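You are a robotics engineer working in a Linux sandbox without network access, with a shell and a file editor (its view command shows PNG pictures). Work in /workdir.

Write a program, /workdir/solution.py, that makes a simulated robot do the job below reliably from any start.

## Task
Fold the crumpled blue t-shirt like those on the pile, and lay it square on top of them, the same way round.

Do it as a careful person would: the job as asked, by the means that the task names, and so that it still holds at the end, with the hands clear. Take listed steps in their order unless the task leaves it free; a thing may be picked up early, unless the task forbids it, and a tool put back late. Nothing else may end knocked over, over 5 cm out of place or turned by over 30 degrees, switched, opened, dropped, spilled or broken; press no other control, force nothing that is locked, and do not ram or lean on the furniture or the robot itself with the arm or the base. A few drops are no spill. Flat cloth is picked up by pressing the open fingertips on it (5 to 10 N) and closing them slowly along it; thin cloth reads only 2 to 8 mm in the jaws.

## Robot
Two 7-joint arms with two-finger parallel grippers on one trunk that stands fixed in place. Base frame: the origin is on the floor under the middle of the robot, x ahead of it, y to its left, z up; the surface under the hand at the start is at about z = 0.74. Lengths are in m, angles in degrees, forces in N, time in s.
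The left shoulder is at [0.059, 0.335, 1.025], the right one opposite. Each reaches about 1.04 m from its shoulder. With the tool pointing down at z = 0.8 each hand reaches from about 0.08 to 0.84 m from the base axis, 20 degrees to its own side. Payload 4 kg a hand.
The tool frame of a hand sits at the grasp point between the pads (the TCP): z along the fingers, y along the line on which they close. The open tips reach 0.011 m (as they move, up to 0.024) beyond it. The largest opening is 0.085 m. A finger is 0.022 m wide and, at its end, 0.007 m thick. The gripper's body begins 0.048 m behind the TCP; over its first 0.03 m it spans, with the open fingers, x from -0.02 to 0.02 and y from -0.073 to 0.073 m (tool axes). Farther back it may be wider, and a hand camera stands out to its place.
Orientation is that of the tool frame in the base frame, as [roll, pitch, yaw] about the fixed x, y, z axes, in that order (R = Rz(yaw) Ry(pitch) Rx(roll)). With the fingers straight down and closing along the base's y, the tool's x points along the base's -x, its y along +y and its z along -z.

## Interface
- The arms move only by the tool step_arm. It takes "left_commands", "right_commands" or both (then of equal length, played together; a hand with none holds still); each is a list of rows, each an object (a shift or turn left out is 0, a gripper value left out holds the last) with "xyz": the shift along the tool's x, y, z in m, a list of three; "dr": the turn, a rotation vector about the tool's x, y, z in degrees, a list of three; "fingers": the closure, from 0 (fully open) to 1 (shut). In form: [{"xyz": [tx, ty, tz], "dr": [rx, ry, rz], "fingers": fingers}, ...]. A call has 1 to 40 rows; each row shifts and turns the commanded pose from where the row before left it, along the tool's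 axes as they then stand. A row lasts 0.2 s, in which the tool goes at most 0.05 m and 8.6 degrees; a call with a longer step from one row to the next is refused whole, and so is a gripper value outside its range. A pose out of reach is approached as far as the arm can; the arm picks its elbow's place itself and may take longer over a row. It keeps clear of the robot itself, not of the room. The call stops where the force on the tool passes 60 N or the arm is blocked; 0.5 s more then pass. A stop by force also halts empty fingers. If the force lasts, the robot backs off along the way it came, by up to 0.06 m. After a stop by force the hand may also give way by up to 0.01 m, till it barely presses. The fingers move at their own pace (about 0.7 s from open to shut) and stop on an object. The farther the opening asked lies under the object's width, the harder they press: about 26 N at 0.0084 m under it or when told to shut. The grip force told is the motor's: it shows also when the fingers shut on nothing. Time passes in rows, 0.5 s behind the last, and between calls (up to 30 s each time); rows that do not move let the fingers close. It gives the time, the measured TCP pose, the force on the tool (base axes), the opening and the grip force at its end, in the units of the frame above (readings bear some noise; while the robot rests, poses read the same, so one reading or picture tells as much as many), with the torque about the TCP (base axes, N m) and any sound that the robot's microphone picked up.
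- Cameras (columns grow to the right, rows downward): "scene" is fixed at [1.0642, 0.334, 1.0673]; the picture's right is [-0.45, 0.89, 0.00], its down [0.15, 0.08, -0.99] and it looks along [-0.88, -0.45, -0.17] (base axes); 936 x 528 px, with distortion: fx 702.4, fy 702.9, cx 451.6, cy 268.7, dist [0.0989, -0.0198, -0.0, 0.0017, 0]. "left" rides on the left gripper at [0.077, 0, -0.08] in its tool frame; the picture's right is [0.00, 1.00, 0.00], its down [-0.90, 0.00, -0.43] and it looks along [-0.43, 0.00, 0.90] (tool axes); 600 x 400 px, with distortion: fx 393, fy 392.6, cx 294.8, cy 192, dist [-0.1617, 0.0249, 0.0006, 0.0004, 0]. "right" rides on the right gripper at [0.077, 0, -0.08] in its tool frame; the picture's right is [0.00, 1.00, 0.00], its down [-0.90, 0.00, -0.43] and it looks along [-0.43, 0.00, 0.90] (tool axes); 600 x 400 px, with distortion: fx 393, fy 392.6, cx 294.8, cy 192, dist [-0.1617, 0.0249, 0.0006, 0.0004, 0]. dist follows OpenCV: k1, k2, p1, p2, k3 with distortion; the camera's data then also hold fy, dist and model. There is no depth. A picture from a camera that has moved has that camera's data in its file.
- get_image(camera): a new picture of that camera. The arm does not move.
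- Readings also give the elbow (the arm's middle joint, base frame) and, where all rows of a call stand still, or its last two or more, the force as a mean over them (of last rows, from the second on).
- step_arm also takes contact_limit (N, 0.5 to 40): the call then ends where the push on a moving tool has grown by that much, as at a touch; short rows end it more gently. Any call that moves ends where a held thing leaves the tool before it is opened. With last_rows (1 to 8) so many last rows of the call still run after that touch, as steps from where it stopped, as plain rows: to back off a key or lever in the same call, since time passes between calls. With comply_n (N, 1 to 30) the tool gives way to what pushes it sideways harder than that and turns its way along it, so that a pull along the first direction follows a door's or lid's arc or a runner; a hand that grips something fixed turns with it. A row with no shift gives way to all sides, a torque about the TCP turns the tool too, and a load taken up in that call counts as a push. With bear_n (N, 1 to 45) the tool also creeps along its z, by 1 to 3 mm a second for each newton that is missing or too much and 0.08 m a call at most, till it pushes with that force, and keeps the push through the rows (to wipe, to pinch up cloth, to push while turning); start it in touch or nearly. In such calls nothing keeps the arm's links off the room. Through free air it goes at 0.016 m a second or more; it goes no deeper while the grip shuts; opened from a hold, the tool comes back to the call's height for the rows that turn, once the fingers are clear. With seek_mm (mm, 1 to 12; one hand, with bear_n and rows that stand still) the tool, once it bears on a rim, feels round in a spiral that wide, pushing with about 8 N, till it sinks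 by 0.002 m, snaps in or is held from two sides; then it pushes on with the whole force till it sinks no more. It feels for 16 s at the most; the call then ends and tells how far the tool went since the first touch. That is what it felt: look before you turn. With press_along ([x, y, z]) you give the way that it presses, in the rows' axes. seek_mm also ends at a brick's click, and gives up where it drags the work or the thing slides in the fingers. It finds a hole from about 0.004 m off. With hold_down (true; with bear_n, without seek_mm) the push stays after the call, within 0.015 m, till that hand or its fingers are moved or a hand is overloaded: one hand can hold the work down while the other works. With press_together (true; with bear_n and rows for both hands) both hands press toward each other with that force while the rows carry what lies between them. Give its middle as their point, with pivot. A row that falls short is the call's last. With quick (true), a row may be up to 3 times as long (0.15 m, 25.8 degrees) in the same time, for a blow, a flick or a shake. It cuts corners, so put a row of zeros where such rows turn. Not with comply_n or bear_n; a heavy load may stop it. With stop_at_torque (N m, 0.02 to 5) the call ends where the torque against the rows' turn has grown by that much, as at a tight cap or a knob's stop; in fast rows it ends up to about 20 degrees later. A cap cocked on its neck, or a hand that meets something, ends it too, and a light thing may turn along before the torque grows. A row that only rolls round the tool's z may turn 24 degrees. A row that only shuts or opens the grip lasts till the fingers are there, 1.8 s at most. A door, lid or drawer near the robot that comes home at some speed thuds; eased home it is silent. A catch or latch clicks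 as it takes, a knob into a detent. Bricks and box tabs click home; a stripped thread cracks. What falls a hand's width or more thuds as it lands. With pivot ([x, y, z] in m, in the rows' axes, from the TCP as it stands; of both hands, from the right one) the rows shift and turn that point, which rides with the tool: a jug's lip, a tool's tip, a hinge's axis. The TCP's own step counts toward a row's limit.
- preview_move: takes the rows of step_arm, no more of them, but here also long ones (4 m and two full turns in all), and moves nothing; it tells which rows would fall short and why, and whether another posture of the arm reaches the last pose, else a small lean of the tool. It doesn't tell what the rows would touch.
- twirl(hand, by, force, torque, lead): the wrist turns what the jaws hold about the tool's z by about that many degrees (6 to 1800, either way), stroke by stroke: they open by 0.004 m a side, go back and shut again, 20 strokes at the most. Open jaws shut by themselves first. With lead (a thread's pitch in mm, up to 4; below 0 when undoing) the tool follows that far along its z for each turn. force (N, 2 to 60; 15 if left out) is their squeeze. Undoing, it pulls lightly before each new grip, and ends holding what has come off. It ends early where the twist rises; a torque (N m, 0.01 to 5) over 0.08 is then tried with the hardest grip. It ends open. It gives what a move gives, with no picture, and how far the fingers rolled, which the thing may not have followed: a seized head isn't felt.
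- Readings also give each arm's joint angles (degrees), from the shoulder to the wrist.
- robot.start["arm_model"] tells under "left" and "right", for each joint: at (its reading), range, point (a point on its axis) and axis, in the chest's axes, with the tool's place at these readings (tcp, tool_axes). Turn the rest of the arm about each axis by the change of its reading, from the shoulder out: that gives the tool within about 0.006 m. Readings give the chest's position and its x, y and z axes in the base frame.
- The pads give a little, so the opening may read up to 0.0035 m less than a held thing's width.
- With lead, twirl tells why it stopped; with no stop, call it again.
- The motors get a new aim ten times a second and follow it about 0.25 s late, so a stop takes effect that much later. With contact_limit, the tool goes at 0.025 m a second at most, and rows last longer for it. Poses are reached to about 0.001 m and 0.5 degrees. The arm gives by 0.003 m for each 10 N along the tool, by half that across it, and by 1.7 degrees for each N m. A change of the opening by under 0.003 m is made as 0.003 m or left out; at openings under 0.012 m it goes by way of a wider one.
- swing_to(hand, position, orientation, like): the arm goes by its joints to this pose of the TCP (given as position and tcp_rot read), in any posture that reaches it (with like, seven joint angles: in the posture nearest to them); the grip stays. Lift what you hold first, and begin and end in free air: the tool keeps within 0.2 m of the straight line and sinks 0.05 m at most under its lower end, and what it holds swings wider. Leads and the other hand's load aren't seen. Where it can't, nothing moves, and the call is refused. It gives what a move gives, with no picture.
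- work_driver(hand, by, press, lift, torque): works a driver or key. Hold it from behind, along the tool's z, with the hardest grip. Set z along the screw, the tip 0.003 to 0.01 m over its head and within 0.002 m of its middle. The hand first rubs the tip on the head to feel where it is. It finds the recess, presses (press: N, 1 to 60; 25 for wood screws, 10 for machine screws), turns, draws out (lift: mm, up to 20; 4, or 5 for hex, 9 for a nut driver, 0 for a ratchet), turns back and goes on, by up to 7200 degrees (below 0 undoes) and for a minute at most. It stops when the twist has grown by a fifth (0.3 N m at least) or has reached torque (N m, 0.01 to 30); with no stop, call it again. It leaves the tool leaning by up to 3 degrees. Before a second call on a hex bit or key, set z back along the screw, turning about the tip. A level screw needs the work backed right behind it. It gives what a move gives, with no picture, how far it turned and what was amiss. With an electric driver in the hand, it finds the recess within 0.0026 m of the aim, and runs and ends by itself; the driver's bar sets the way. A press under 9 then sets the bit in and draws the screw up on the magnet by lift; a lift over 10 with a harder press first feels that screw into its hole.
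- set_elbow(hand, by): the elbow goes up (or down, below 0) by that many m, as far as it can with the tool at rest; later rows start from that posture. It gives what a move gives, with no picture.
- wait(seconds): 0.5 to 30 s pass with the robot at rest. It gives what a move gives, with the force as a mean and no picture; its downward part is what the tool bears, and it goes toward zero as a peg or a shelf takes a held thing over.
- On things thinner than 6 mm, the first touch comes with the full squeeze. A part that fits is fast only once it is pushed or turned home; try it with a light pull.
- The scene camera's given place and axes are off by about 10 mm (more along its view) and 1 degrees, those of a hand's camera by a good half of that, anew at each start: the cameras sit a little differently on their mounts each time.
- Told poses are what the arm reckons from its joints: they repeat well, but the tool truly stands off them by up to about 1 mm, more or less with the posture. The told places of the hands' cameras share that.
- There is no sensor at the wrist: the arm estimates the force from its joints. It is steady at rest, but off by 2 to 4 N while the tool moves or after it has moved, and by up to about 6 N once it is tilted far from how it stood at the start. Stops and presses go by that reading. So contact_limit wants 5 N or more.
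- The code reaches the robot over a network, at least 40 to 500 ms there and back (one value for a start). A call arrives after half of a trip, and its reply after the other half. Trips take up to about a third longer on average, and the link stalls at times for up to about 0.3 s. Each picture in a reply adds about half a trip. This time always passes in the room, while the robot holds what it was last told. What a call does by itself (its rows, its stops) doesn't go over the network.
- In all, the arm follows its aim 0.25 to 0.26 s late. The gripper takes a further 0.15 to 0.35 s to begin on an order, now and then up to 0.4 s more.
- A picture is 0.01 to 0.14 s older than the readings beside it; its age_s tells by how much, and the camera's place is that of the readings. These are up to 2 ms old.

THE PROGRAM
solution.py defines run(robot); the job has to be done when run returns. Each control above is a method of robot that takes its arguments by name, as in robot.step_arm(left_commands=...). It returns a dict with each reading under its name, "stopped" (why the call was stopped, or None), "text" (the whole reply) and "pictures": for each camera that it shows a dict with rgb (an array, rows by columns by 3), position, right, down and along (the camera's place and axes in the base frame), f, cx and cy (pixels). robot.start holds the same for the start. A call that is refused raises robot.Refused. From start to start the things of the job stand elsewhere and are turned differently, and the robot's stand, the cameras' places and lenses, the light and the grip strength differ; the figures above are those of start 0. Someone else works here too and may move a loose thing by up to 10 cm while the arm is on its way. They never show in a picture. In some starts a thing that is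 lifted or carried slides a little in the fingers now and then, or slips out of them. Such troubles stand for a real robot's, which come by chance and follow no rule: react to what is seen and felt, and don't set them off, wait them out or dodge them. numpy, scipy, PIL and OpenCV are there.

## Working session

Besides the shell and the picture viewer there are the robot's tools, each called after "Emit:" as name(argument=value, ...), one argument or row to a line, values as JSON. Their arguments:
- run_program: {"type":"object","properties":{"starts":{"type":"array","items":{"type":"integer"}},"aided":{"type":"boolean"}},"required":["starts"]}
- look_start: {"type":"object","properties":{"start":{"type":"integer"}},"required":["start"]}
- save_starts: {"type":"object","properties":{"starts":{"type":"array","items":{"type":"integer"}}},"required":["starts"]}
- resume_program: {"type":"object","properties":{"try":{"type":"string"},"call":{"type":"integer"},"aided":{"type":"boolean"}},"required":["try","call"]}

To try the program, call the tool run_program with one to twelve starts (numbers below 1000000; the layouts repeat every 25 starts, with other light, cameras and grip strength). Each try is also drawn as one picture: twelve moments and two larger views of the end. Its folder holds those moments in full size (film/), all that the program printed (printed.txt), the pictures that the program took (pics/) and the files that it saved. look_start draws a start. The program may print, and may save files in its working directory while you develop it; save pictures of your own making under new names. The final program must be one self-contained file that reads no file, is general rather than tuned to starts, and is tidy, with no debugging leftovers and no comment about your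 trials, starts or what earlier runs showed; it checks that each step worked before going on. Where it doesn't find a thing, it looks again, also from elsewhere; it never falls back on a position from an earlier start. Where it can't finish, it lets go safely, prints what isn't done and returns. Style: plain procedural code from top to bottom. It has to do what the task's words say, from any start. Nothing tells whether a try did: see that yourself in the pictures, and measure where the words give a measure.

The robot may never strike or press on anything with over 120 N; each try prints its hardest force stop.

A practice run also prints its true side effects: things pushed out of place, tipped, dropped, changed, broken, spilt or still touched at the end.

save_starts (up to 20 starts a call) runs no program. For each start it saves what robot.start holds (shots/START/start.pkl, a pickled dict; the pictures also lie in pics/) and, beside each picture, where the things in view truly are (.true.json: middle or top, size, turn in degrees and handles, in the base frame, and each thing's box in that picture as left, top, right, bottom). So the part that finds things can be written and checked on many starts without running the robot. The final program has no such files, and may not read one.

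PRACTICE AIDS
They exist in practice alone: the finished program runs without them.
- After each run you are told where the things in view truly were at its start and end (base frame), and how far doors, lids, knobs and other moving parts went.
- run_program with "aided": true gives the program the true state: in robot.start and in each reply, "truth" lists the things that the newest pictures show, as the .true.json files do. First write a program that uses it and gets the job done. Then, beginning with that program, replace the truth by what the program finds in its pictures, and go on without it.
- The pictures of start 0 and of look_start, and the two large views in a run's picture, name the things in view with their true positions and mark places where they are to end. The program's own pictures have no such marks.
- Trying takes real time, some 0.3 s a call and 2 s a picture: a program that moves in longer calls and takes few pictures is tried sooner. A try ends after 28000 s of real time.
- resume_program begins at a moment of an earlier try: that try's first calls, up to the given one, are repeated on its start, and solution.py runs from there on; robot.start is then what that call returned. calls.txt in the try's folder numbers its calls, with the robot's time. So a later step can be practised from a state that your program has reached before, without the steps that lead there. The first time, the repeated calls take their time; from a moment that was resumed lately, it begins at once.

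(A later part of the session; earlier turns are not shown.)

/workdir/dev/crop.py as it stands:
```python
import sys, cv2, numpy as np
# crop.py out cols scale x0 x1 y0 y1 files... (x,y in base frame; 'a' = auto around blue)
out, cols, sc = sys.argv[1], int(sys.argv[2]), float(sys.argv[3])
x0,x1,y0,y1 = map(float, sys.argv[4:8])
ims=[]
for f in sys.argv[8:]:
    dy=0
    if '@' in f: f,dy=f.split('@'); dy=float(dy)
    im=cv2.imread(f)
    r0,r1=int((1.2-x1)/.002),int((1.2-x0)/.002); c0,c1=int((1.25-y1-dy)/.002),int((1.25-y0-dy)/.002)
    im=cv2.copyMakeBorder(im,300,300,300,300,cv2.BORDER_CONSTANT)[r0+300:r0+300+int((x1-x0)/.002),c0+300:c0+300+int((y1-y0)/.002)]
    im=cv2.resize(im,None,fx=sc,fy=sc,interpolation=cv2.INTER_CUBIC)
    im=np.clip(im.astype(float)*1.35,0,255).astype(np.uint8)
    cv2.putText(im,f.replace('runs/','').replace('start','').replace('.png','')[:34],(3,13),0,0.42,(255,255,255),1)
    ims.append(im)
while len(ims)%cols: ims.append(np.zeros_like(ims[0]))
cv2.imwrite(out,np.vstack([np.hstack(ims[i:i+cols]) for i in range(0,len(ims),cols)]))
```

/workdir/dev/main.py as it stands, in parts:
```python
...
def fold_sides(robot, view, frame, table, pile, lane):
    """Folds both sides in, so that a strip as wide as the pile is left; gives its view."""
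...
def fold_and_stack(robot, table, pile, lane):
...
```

View /workdir/dev/m.png

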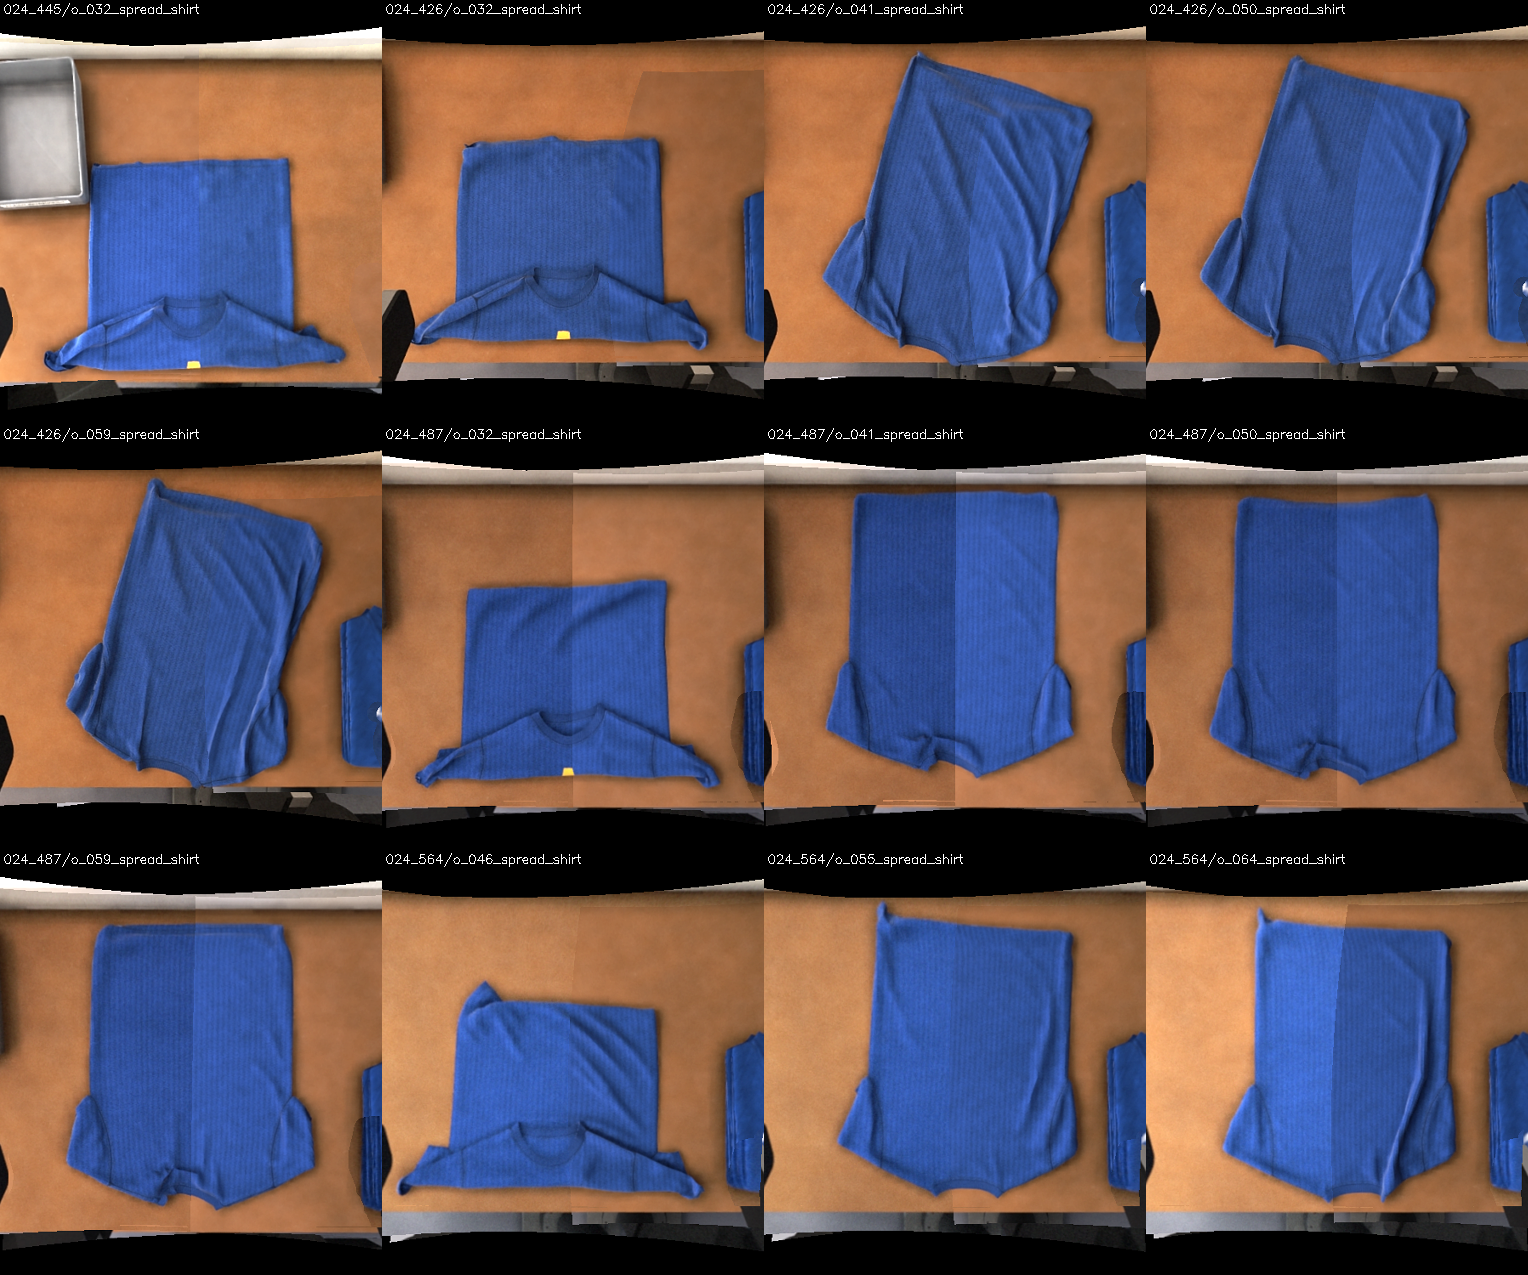

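```bash
cd /workdir; ls runs/024_start400/film runs/024_start400/pics | tail -40; grep -h "view" runs/024_start564/log.txt runs/024_start426/log.txt runs/024_start487/log.txt| cut -c1-200
```

```text
026_right.json
026_right.png
038_left.json
038_left.png
039_right.json
039_right.png
052_left.json
052_left.png
053_right.json
053_right.png
058_right.json
058_right.png
067_left.json
067_left.png
073_left.json
073_left.png
074_right.json
074_right.png
089_left.json
089_left.png
090_right.json
090_right.png
098_left.json
098_left.png
099_right.json
099_right.png
101_left.json
101_left.png
102_right.json
102_right.png
107_scene.json
107_scene.png
109_scene.json
109_scene.png
111_scene.json
111_scene.png
114_left.json
114_left.png
115_right.json
115_right.png
  view 5 survey [[0.501, 0.283, 0.742], [0.593, 0.235, 0.741], [0.61, 0.408, 0.741], [0.446, 0.202, 0.741]] [0.539, 0.37, 0.742] 0.16 0.843
  view 11 table_edges [[0.501, 0.283, 0.742], [0.593, 0.235, 0.741], [0.61, 0.408, 0.741], [0.446, 0.202, 0.741]] [0.539, 0.37, 0.742] 0.16 0.843
  view 22 spread_shirt [[0.501, 0.283, 0.742], [0.593, 0.235, 0.741], [0.61, 0.408, 0.741], [0.446, 0.202, 0.741]] [0.539, 0.37, 0.742] 0.16 0.843
  view 28 take_two_tips [[0.456, 0.307, 0.752], [0.443, 0.095, 0.742], [0.568, 0.114, 0.741], [0.447, 0.475, 1.12]] [0.508, 0.431, 0.76] 0.29 1.147
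  view 37 spread_shirt [[0.635, 0.174, 0.742], [0.387, -0.181, 0.742], [0.672, -0.032, 0.749], [0.323, 0.546, 0.766]] [0.605, 0.327, 0.742] 0.59 0.775
  view 46 spread_shirt [[0.788, 0.352, 0.742], [0.662, -0.037, 0.743], [0.324, -0.138, 0.771], [0.321, 0.55, 0.775]] [0.449, 0.206, 0.746] 0.65 0.775
  view 55 spread_shirt [[0.971, 0.323, 0.747], [0.846, -0.105, 0.741], [0.415, -0.064, 0.75], [0.406, 0.383, 0.743]] [0.306, 0.124, 0.742] 0.84 0.769
  view 64 spread_shirt [[0.96, 0.337, 0.746], [0.838, -0.101, 0.742], [0.406, -0.063, 0.745], [0.398, 0.386, 0.741]] [0.296, 0.101, 0.742] 0.83 0.773
  view 5 survey [[0.49, 0.248, 0.742], [0.559, 0.171, 0.741], [0.637, 0.327, 0.741], [0.41, 0.193, 0.741]] [0.556, 0.316, 0.742] 0.16 0.843
  view 8 survey [[0.49, 0.248, 0.742], [0.559, 0.171, 0.741], [0.637, 0.327, 0.741], [0.41, 0.193, 0.741]] [0.556, 0.316, 0.742] 0.16 0.843
  view 14 table_edges [[0.49, 0.248, 0.742], [0.559, 0.171, 0.741], [0.637, 0.327, 0.741], [0.41, 0.193, 0.741]] [0.556, 0.316, 0.742] 0.16 0.843
  view 17 spread_shirt [[0.49, 0.248, 0.742], [0.559, 0.171, 0.741], [0.637, 0.327, 0.741], [0.41, 0.193, 0.741]] [0.556, 0.316, 0.742] 0.16 0.843
  view 23 take_two_tips [[0.471, 0.418, 0.758], [0.522, 0.277, 0.742], [0.497, 0.211, 0.741], [0.436, 0.674, 1.116]] [0.509, 0.539, 0.779] 0.23 1.14
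  view 32 spread_shirt [[0.762, 0.604, 0.753], [0.768, 0.157, 0.742], [0.316, 0.044, 0.751], [0.301, 0.708, 0.758]] [0.468, 0.382, 0.746] 0.69 0.772
  view 41 spread_shirt [[0.956, 0.368, 0.742], [0.833, -0.017, 0.743], [0.334, 0.126, 0.741], [0.447, 0.554, 0.75]] [0.286, 0.378, 0.742] 0.87 0.776
  view 50 spread_shirt [[0.941, 0.384, 0.748], [0.829, -0.013, 0.742], [0.343, 0.134, 0.743], [0.458, 0.572, 0.743]] [0.287, 0.381, 0.742] 0.85 0.771
  view 59 spread_shirt [[0.941, 0.38, 0.75], [0.813, 0.004, 0.741], [0.34, 0.132, 0.741], [0.458, 0.554, 0.741]] [0.291, 0.36, 0.742] 0.83 0.778
  view 5 survey [[0.391, -0.174, 0.742], [0.444, -0.263, 0.741], [0.55, -0.126, 0.741], [0.302, -0.213, 0.741]] [0.469, -0.12, 0.742] 0.16 0.843
  view 8 survey [[0.391, -0.174, 0.742], [0.444, -0.263, 0.741], [0.55, -0.126, 0.741], [0.302, -0.213, 0.741]] [0.469, -0.12, 0.742] 0.16 0.843
  view 14 table_edges [[0.391, -0.174, 0.742], [0.444, -0.263, 0.741], [0.55, -0.126, 0.741], [0.302, -0.213, 0.741]] [0.469, -0.12, 0.742] 0.16 0.843
  view 17 spread_shirt [[0.391, -0.174, 0.742], [0.444, -0.263, 0.741], [0.55, -0.126, 0.741], [0.302, -0.213, 0.741]] [0.469, -0.12, 0.742] 0.16 0.843
  view 23 take_two_tips [[0.453, -0.001, 0.761], [0.501, -0.196, 0.757], [0.365, -0.21, 0.747], [0.39, 0.294, 1.11]] [0.439, 0.096, 0.795] 0.26 1.135
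  view 32 spread_shirt [[0.679, 0.237, 0.742], [0.715, -0.215, 0.741], [0.288, -0.328, 0.746], [0.264, 0.346, 0.759]] [0.422, 0.016, 0.746] 0.65 0.77
  view 41 spread_shirt [[0.911, 0.233, 0.741], [0.924, -0.226, 0.741], [0.392, -0.229, 0.741], [0.389, 0.252, 0.747]] [0.308, 0.019, 0.742] 0.89 0.771
  view 50 spread_shirt [[0.894, 0.218, 0.742], [0.915, -0.205, 0.742], [0.387, -0.225, 0.741], [0.378, 0.251, 0.748]] [0.292, 0.014, 0.742] 0.9 0.766
  view 59 spread_shirt [[0.883, 0.198, 0.744], [0.901, -0.203, 0.742], [0.379, -0.244, 0.741], [0.377, 0.244, 0.742]] [0.29, 0.007, 0.742] 0.89 0.769
```

View /workdir/runs/024_start455/film.png

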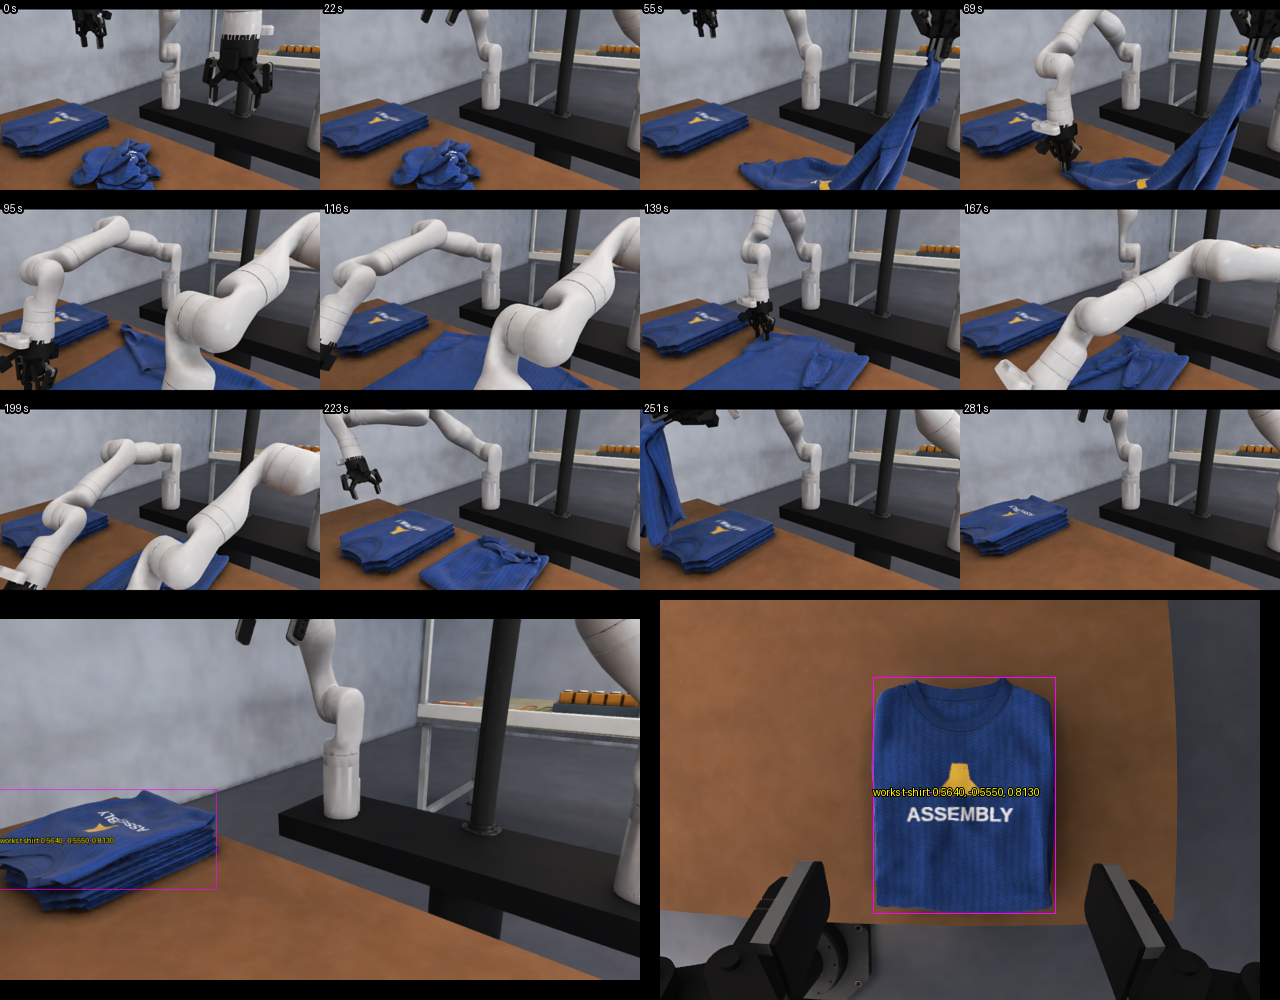

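```bash
cd /workdir; ls runs/024_start455/film; python3 - <<'E'
import cv2, glob, numpy as np, json
ims=[]
for s in (400,455,556,517,515,532,591,485):
    fs=sorted(glob.glob(f'runs/024_start{s}/film/*'))
    f=[x for x in fs if 'scene' in x or True]
    im=cv2.imread(fs[-3]) if False else None
    print(s,[x.split('/')[-1] for x in fs[-4:]])
E
```

```text
00_0s.png
01_22s.png
02_55s.png
03_69s.png
04_95s.png
05_116s.png
06_139s.png
07_167s.png
08_199s.png
09_223s.png
10_251s.png
11_281s.png
400 ['08_186s.png', '09_223s.png', '10_244s.png', '11_266s.png']
455 ['08_199s.png', '09_223s.png', '10_251s.png', '11_281s.png']
556 ['08_177s.png', '09_213s.png', '10_228s.png', '11_247s.png']
517 ['08_231s.png', '09_272s.png', '10_315s.png', '11_341s.png']
515 ['08_217s.png', '09_265s.png', '10_283s.png', '11_328s.png']
532 ['08_215s.png', '09_247s.png', '10_276s.png', '11_312s.png']
591 ['08_232s.png', '09_278s.png', '10_311s.png', '11_343s.png']
485 ['08_221s.png', '09_280s.png', '10_316s.png', '11_357s.png']
```

```bash
cd /workdir; cat > dev/ends.py <<'E'
import cv2, glob, numpy as np, sys
run=sys.argv[1]; ims=[]
for s in sys.argv[2:]:
    d=glob.glob(f'runs/{run}_start{s}')[0]
    im=cv2.imread(sorted(glob.glob(d+'/film/*'))[-1])
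    f=im.astype(float); b=((f[...,0]-f[...,2])/(f[...,0]+f[...,2]+30)>0.3).astype(np.uint8)
    n,l,st,c=cv2.connectedComponentsWithStats(b); k=1+np.argmax(st[1:,4]); x,y,w,h=st[k,:4]
    cx,cy=x+w//2,y+h//2; W=max(w+30,200); H=int(W*0.6)
    p=cv2.copyMakeBorder(im,400,400,400,400,cv2.BORDER_CONSTANT)[cy-H//2+400:cy+H//2+400,cx-W//2+400:cx+W//2+400]
    p=np.clip(cv2.resize(p,(520,312),interpolation=cv2.INTER_CUBIC)*1.5,0,255).astype(np.uint8)
    cv2.putText(p,s,(4,16),0,0.6,(0,255,255),1); ims.append(p)
while len(ims)%3: ims.append(np.zeros_like(ims[0]))
cv2.imwrite('dev/m.png',np.vstack([np.hstack(ims[i:i+3]) for i in range(0,len(ims),3)]))
E
python3 dev/ends.py 024 400 455 556 517 515 532 591 485
```

```text
(no output)
```

View /workdir/dev/m.png

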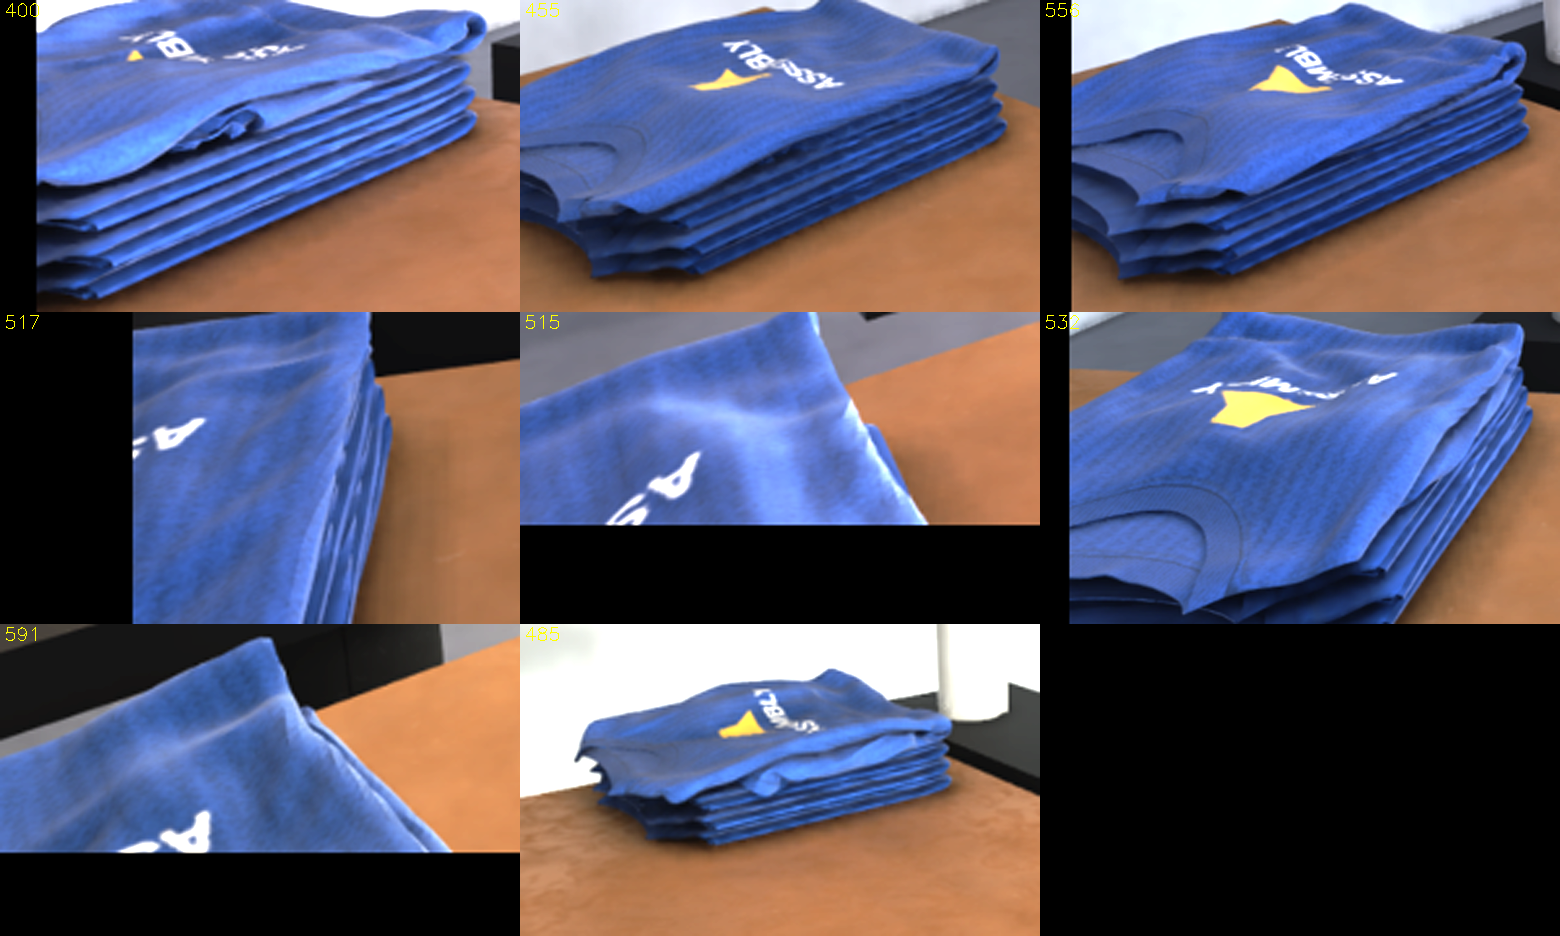

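```bash
cd /workdir; python3 dev/crop.py dev/a.png 4 2.6 0.2 0.5 -0.15 0.15 runs/024_start487/o_032_spread_shirt.png runs/024_start487/o_041_spread_shirt.png runs/024_start487/o_059_spread_shirt.png runs/024_start487/o_023_take_two_tips.png;  python3 dev/crop.py dev/b.png 4 2.6 0.7 1.0 -0.15 0.15 runs/024_start426/o_032_spread_shirt.png@0.55 runs/024_start426/o_041_spread_shirt.png@0.35 runs/024_start426/o_041_spread_shirt.png@0.05 runs/024_start564/o_055_spread_shirt.png@0.25; python3 -c "
import cv2,numpy as np
cv2.imwrite('dev/m.png',np.vstack([cv2.imread('dev/a.png'),cv2.imread('dev/b.png')]))"; grep -A8 "lay_out t=117" runs/024_start426/log.txt | cut -c1-330;  grep -A3 "pinch t=103" runs/024_start426/log.txt | cut -c1-330
```

```text
> lay_out t=117 call 34 0.640 0.665 0.472
   #35 step_ t=122.1 dt=5.3 real=63 l p[0.304, 0.57, 1.407][-16, 24, 24] F[0, 0, 0] w0.0023 q[-11, -8, 22, 47, 8, 105, 54] r p[0.197, 0.19, 1.407][-16, 10, 41] F[0, 0, 0] w0.0032 q[60, 14, -25, 32, 10, 92, -94] 
   #36 step_ t=124.4 dt=2.3 real=19 l p[0.311, 0.593, 1.409][-16, 24, 24] F[-1, -4, 0] w0.0023 q[-12, -4, 27, 44, 4, 106, 59] r p[0.189, 0.169, 1.408][-16, 10, 39] F[1, 4, 0] w0.0032 q[61, 12, -25, 32, 11, 96, -95] ["stopped in row 2 (right hand): the force on the tool changed by as much as was asked; the commanded pose now lies
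   #37 step_ t=130.2 dt=5.8 real=60 l p[0.948, 0.405, 0.759][-16, 33, 3] F[-2, -1, 1] w0.0023 q[0, 76, 18, 30, -23, 41, 29] r p[0.824, -0.007, 0.754][-16, 20, 9] F[0, 3, 0] w0.0032 q[18, 73, -15, 33, 17, 51, -44] 
   #38 step_ t=133.3 dt=3.1 real=19 l p[0.948, 0.407, 0.819][-16, 33, 3] F[0, 1, 0] w0.0337 q[-1, 72, 19, 28, -22, 47, 28] r p[0.824, -0.009, 0.813][-16, 21, 9] F[0, 0, 1] w0.0340 q[18, 69, -15, 32, 16, 56, -43] 
< lay_out [0.824, -0.007]
   #39 step_ t=138.4 dt=5.1 real=4 l p[0.468, 0.459, 1.338][0, 34, 0] F[0, 1, 0] w0.0851 q[-2, -2, 26, 59, -14, 91, 24] r p[0.47, 0.102, 1.252][0, 34, 0] F[0, 0, 0] w0.0848 q[57, 29, -12, 35, 37, 98, -56] 
  view 41 spread_shirt [[0.956, 0.368, 0.742], [0.833, -0.017, 0.743], [0.334, 0.126, 0.741], [0.447, 0.554, 0.75]] [0.286, 0.378, 0.742] 0.87 0.776
< hem_frame [0.255, 0.381, -16.66]
> pinch t=103 call 32 {left: ([0.735, 0.581], 0), right: ([0.749, 0.175], 0)} [0.523, 0.378]
   #33 step_ t=109.7 dt=6.8 real=15 l p[0.735, 0.579, 0.751][0, 2, 1] F[0, 0, -1] w0.0428 q[-14, 72, 23, 32, -23, 75, 27] r p[0.749, 0.176, 0.757][36, 22, 16] F[0, 0, 0] w0.0425 q[30, 75, -24, 32, 29, 47, -9] 
   #34 step_ t=116.8 dt=7.1 real=85 l p[0.735, 0.579, 0.744][0, 3, 1] F[0, -1, 8] w0.0029 q[-14, 72, 23, 34, -23, 73, 28] r p[0.756, 0.177, 0.748][36, 22, 16] F[0, -1, 7] w0.0032 q[30, 77, -23, 30, 29, 47, -9] 
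> lay_out t=117 call 34 0.640 0.665 0.472
```

View /workdir/dev/m.png

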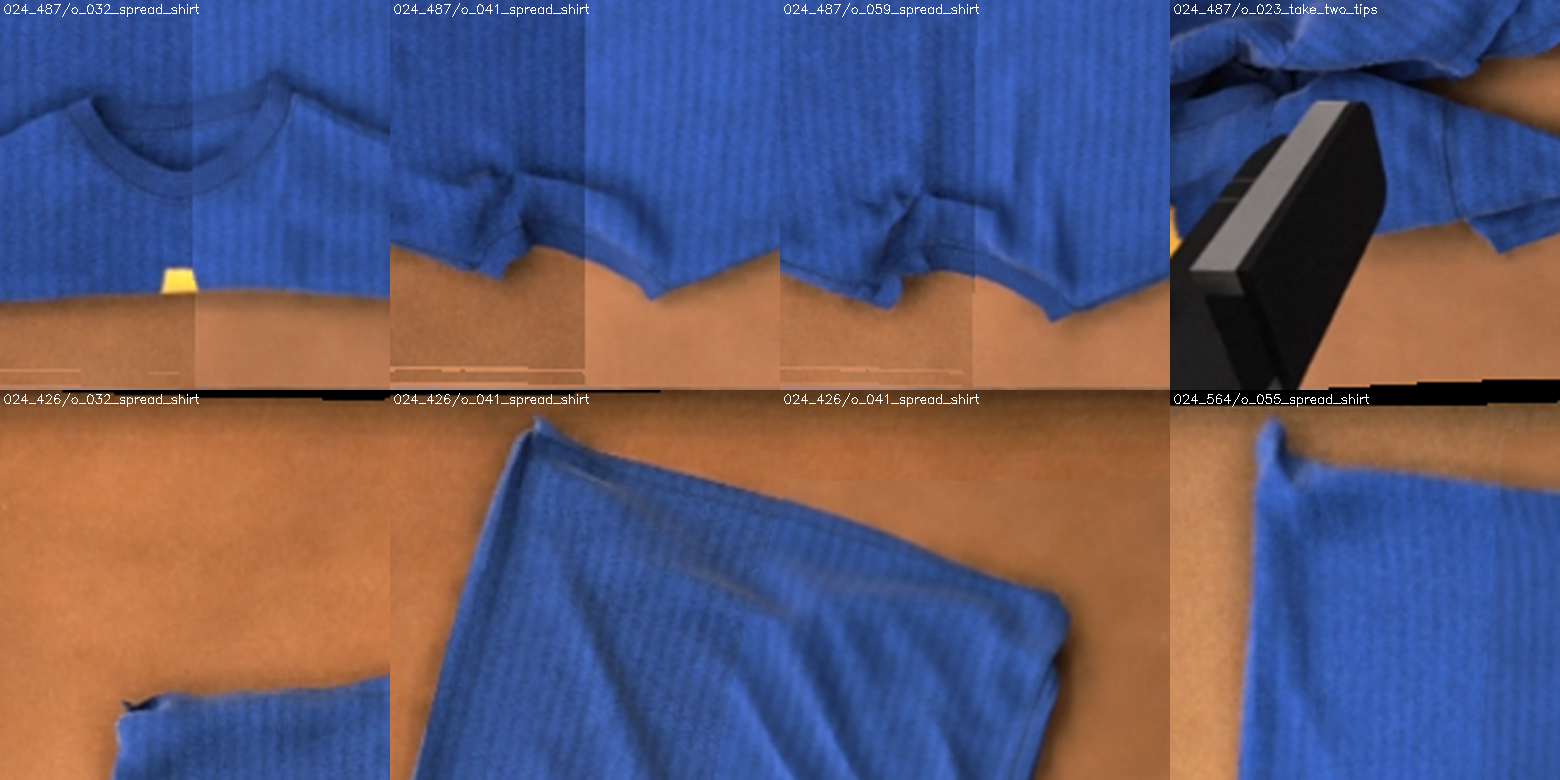

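```bash
cd /workdir; python3 - <<'E'
import cv2,numpy as np
ims=[]
for s in (487,426,564):
    im=cv2.imread(f'runs/024_start{s}/film.png'); ims.append(im[600:,:])
cv2.imwrite('dev/m.png',np.vstack(ims))
E
```

```text
(no output)
```

View /workdir/dev/m.png

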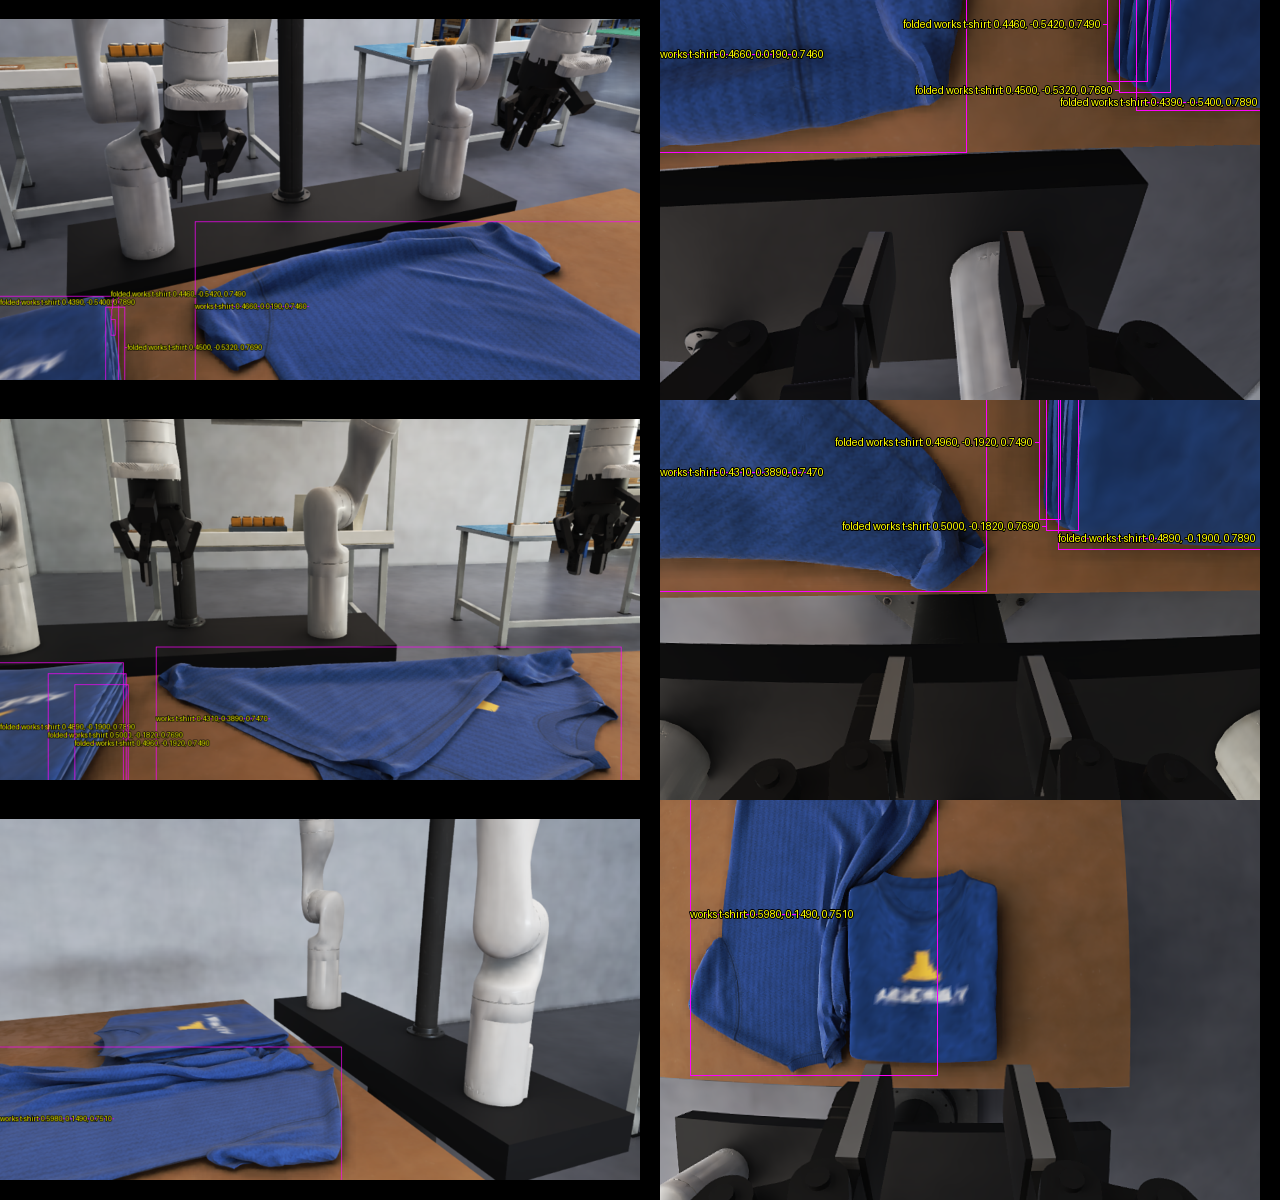

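```bash
cd /workdir; cat > dev/stages.py <<'E'
import cv2, glob, numpy as np, sys, re
run=sys.argv[1]; rows=[]
def crop(f, c, w=0.62, h=0.82, sc=0.82):
    im=cv2.copyMakeBorder(cv2.imread(f),400,400,400,400,cv2.BORDER_CONSTANT)
    M=cv2.getRotationMatrix2D(((1.25-c[1])/.002+400,(1.2-c[0])/.002+400),-c[2],sc)
    M[:,2]+=np.array([w/.002*sc/2,h/.002*sc/2])-np.array([(1.25-c[1])/.002+400,(1.2-c[0])/.002+400])
    im=np.clip(cv2.warpAffine(im,M,(int(w/.002*sc),int(h/.002*sc)),flags=cv2.INTER_CUBIC)*1.35,0,255).astype(np.uint8)
    cv2.putText(im,f.split('start')[1][:20],(3,13),0,0.42,(255,255,255),1); return im
for s in sys.argv[2:]:
    d=f'runs/{run}_start{s}'; log=open(d+'/log.txt').read()
    head=log[:log.index('> fold_sleeve')]
    fr=eval(re.findall(r'< hem_frame (\[.*\])',head)[-1]); n=int(re.findall(r'view (\d+) spread',head)[-1])
    a=np.radians(fr[2]); c=[fr[0]+0.345*np.cos(a),fr[1]+0.345*np.sin(a),fr[2]]
    fs=[f'{d}/o_{n:03d}_spread_shirt.png']+sorted(glob.glob(d+'/o_*fold_sides.png'))[1:2]+sorted(glob.glob(d+'/o_*fold_and_stack.png'))[:1]
    ims=[crop(f,c,w) for f,w in zip(fs,(0.66,0.36,0.36))]
    while len(ims)<3: ims.append(np.zeros((ims[0].shape[0],int(0.36/.002*.82),3),np.uint8))
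    rows.append(np.hstack(ims))
while len(rows)%3: rows.append(np.zeros_like(rows[0]))
cv2.imwrite('dev/m.png',np.vstack([np.hstack(rows[i:i+3]) for i in range(0,len(rows),3)]))
E
python3 dev/stages.py 024 400 455 556 517 515 532 591 485
```

```text
(no output)
```

View /workdir/dev/m.png

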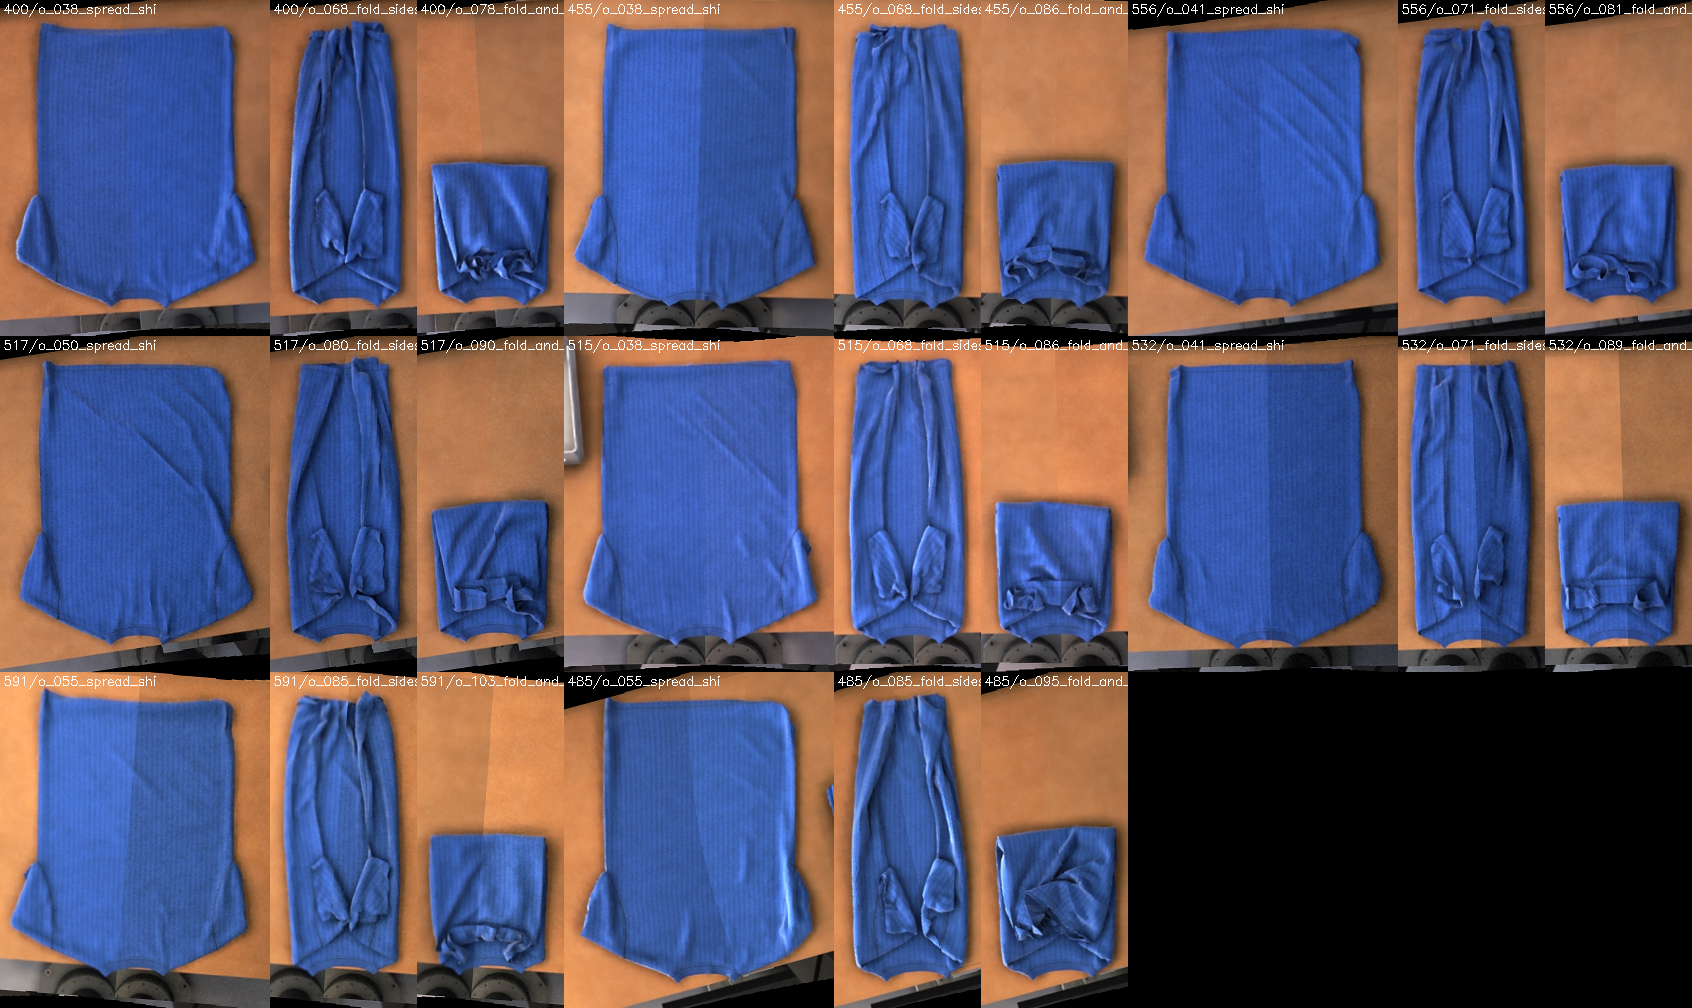

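```bash
cd /workdir; python3 - <<'E'
import cv2,glob,numpy as np
ims=[]
for s in (400,455,556,517,515,532,591,485):
    fs=sorted(glob.glob(f'runs/024_start{s}/pics/*scene.png'))[1:]
    for f in fs[:2]:
        im=cv2.imread(f); fl=im.astype(float); b=((fl[...,0]-fl[...,2])/(fl[...,0]+fl[...,2]+30)>0.3).astype(np.uint8)
        im=np.clip(cv2.resize(im,(425,240),interpolation=cv2.INTER_AREA)*1.4,0,255).astype(np.uint8)
        cv2.putText(im,str(s),(4,16),0,0.6,(0,255,255),1); ims.append(im)
cv2.imwrite('dev/m.png',np.vstack([np.hstack(ims[i:i+4]) for i in range(0,len(ims),4)]))
E
grep -A12 "fold_in_half" runs/024_start485/log.txt | cut -c1-330
```

```text
> fold_in_half t=263 call 85
> pinch t=263 call 85 {left: ([0.879, 0.274], 0), right: ([0.837, 0.116], 0)} [0.54, 0.272]
   #86 step_ t=269.5 dt=6.2 real=8 l p[0.879, 0.272, 0.756][-4, 21, -2] F[1, 0, 1] w0.0428 q[15, 76, 50, 34, -55, 61, 16] r p[0.837, 0.118, 0.76][30, 31, 18] F[-1, 0, 0] w0.0428 q[25, 76, -16, 33, 22, 36, -8] 
   #87 step_ t=273.9 dt=4.4 real=53 l p[0.877, 0.273, 0.747][-4, 21, -2] F[1, 0, 7] w0.0029 q[15, 76, 49, 36, -55, 59, 18] r p[0.837, 0.123, 0.752][30, 30, 19] F[-3, 3, 8] w0.0036 q[25, 77, -17, 31, 21, 36, -7] 
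   #88 step_ t=279.7 dt=5.8 real=98 l p[0.357, 0.408, 0.77][-4, 6, -5] F[0, 0, 1] w0.0023 q[7, 31, 41, 137, -64, 30, 92] r p[0.319, 0.258, 0.766][30, 30, 17] F[0, 0, 0] w0.0036 q[91, 51, 20, 94, 38, 17, -85] 
   #89 step_ t=282.6 dt=2.9 real=24 l p[0.318, 0.418, 0.83][-4, 6, -5] F[1, 0, 0] w0.0344 q[15, 18, 54, 138, -41, 35, 76] r p[0.281, 0.268, 0.827][30, 30, 17] F[-1, -1, 0] w0.0337 q[91, 44, 12, 92, 40, 29, -86] 
< shift_for_reach 0.000
> slide_pile t=283 call 89 -0.261
   #90 step_ t=287.9 dt=5.3 real=5 l p[0.406, 0.099, 1.342][0, 30, -2] F[0, 0, 0] w0.0848 q[43, 4, -7, 49, 23, 104, -41] r p[0.406, -0.204, 1.339][0, 26, 0] F[1, -2, -1] w0.0851 q[56, -2, 22, 54, 15, 104, -26] 
  truth [('works ', [0.423, 0.299, 0.754], None, None, [[0.59, 0.404, 0.754], [0.281, 0.467, 0.746], [0.225, 0.214, 0.746], [0.537, 0.12, 0.763]], 0.808, [0.233, 0.334, 0.742])]
< pile_outline {frame: [0.437, -0.202, 0.222], length: 0.354, width: 0.280, top: 0.793, logo: (-0.007, 0.002)}
   #93 step_ t=292.2 dt=4.3 real=3 l p[0.429, 0.459, 1.341][0, 34, 0] F[0, 1, 1] w0.0848 q[32, -11, 45, 63, 0, 91, 15] r p[0.432, 0.1, 1.266][0, 34, 0] F[-1, -1, 0] w0.0851 q[73, 26, 16, 37, 21, 97, -53] 
  view 95 fold_and_stack [[0.35, 0.321, 0.771], [0.302, 0.256, 0.77], [0.366, 0.226, 0.749], [0.339, 0.357, 0.758]] [0.233, 0.334, 0.742] 0.29 0.808
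```

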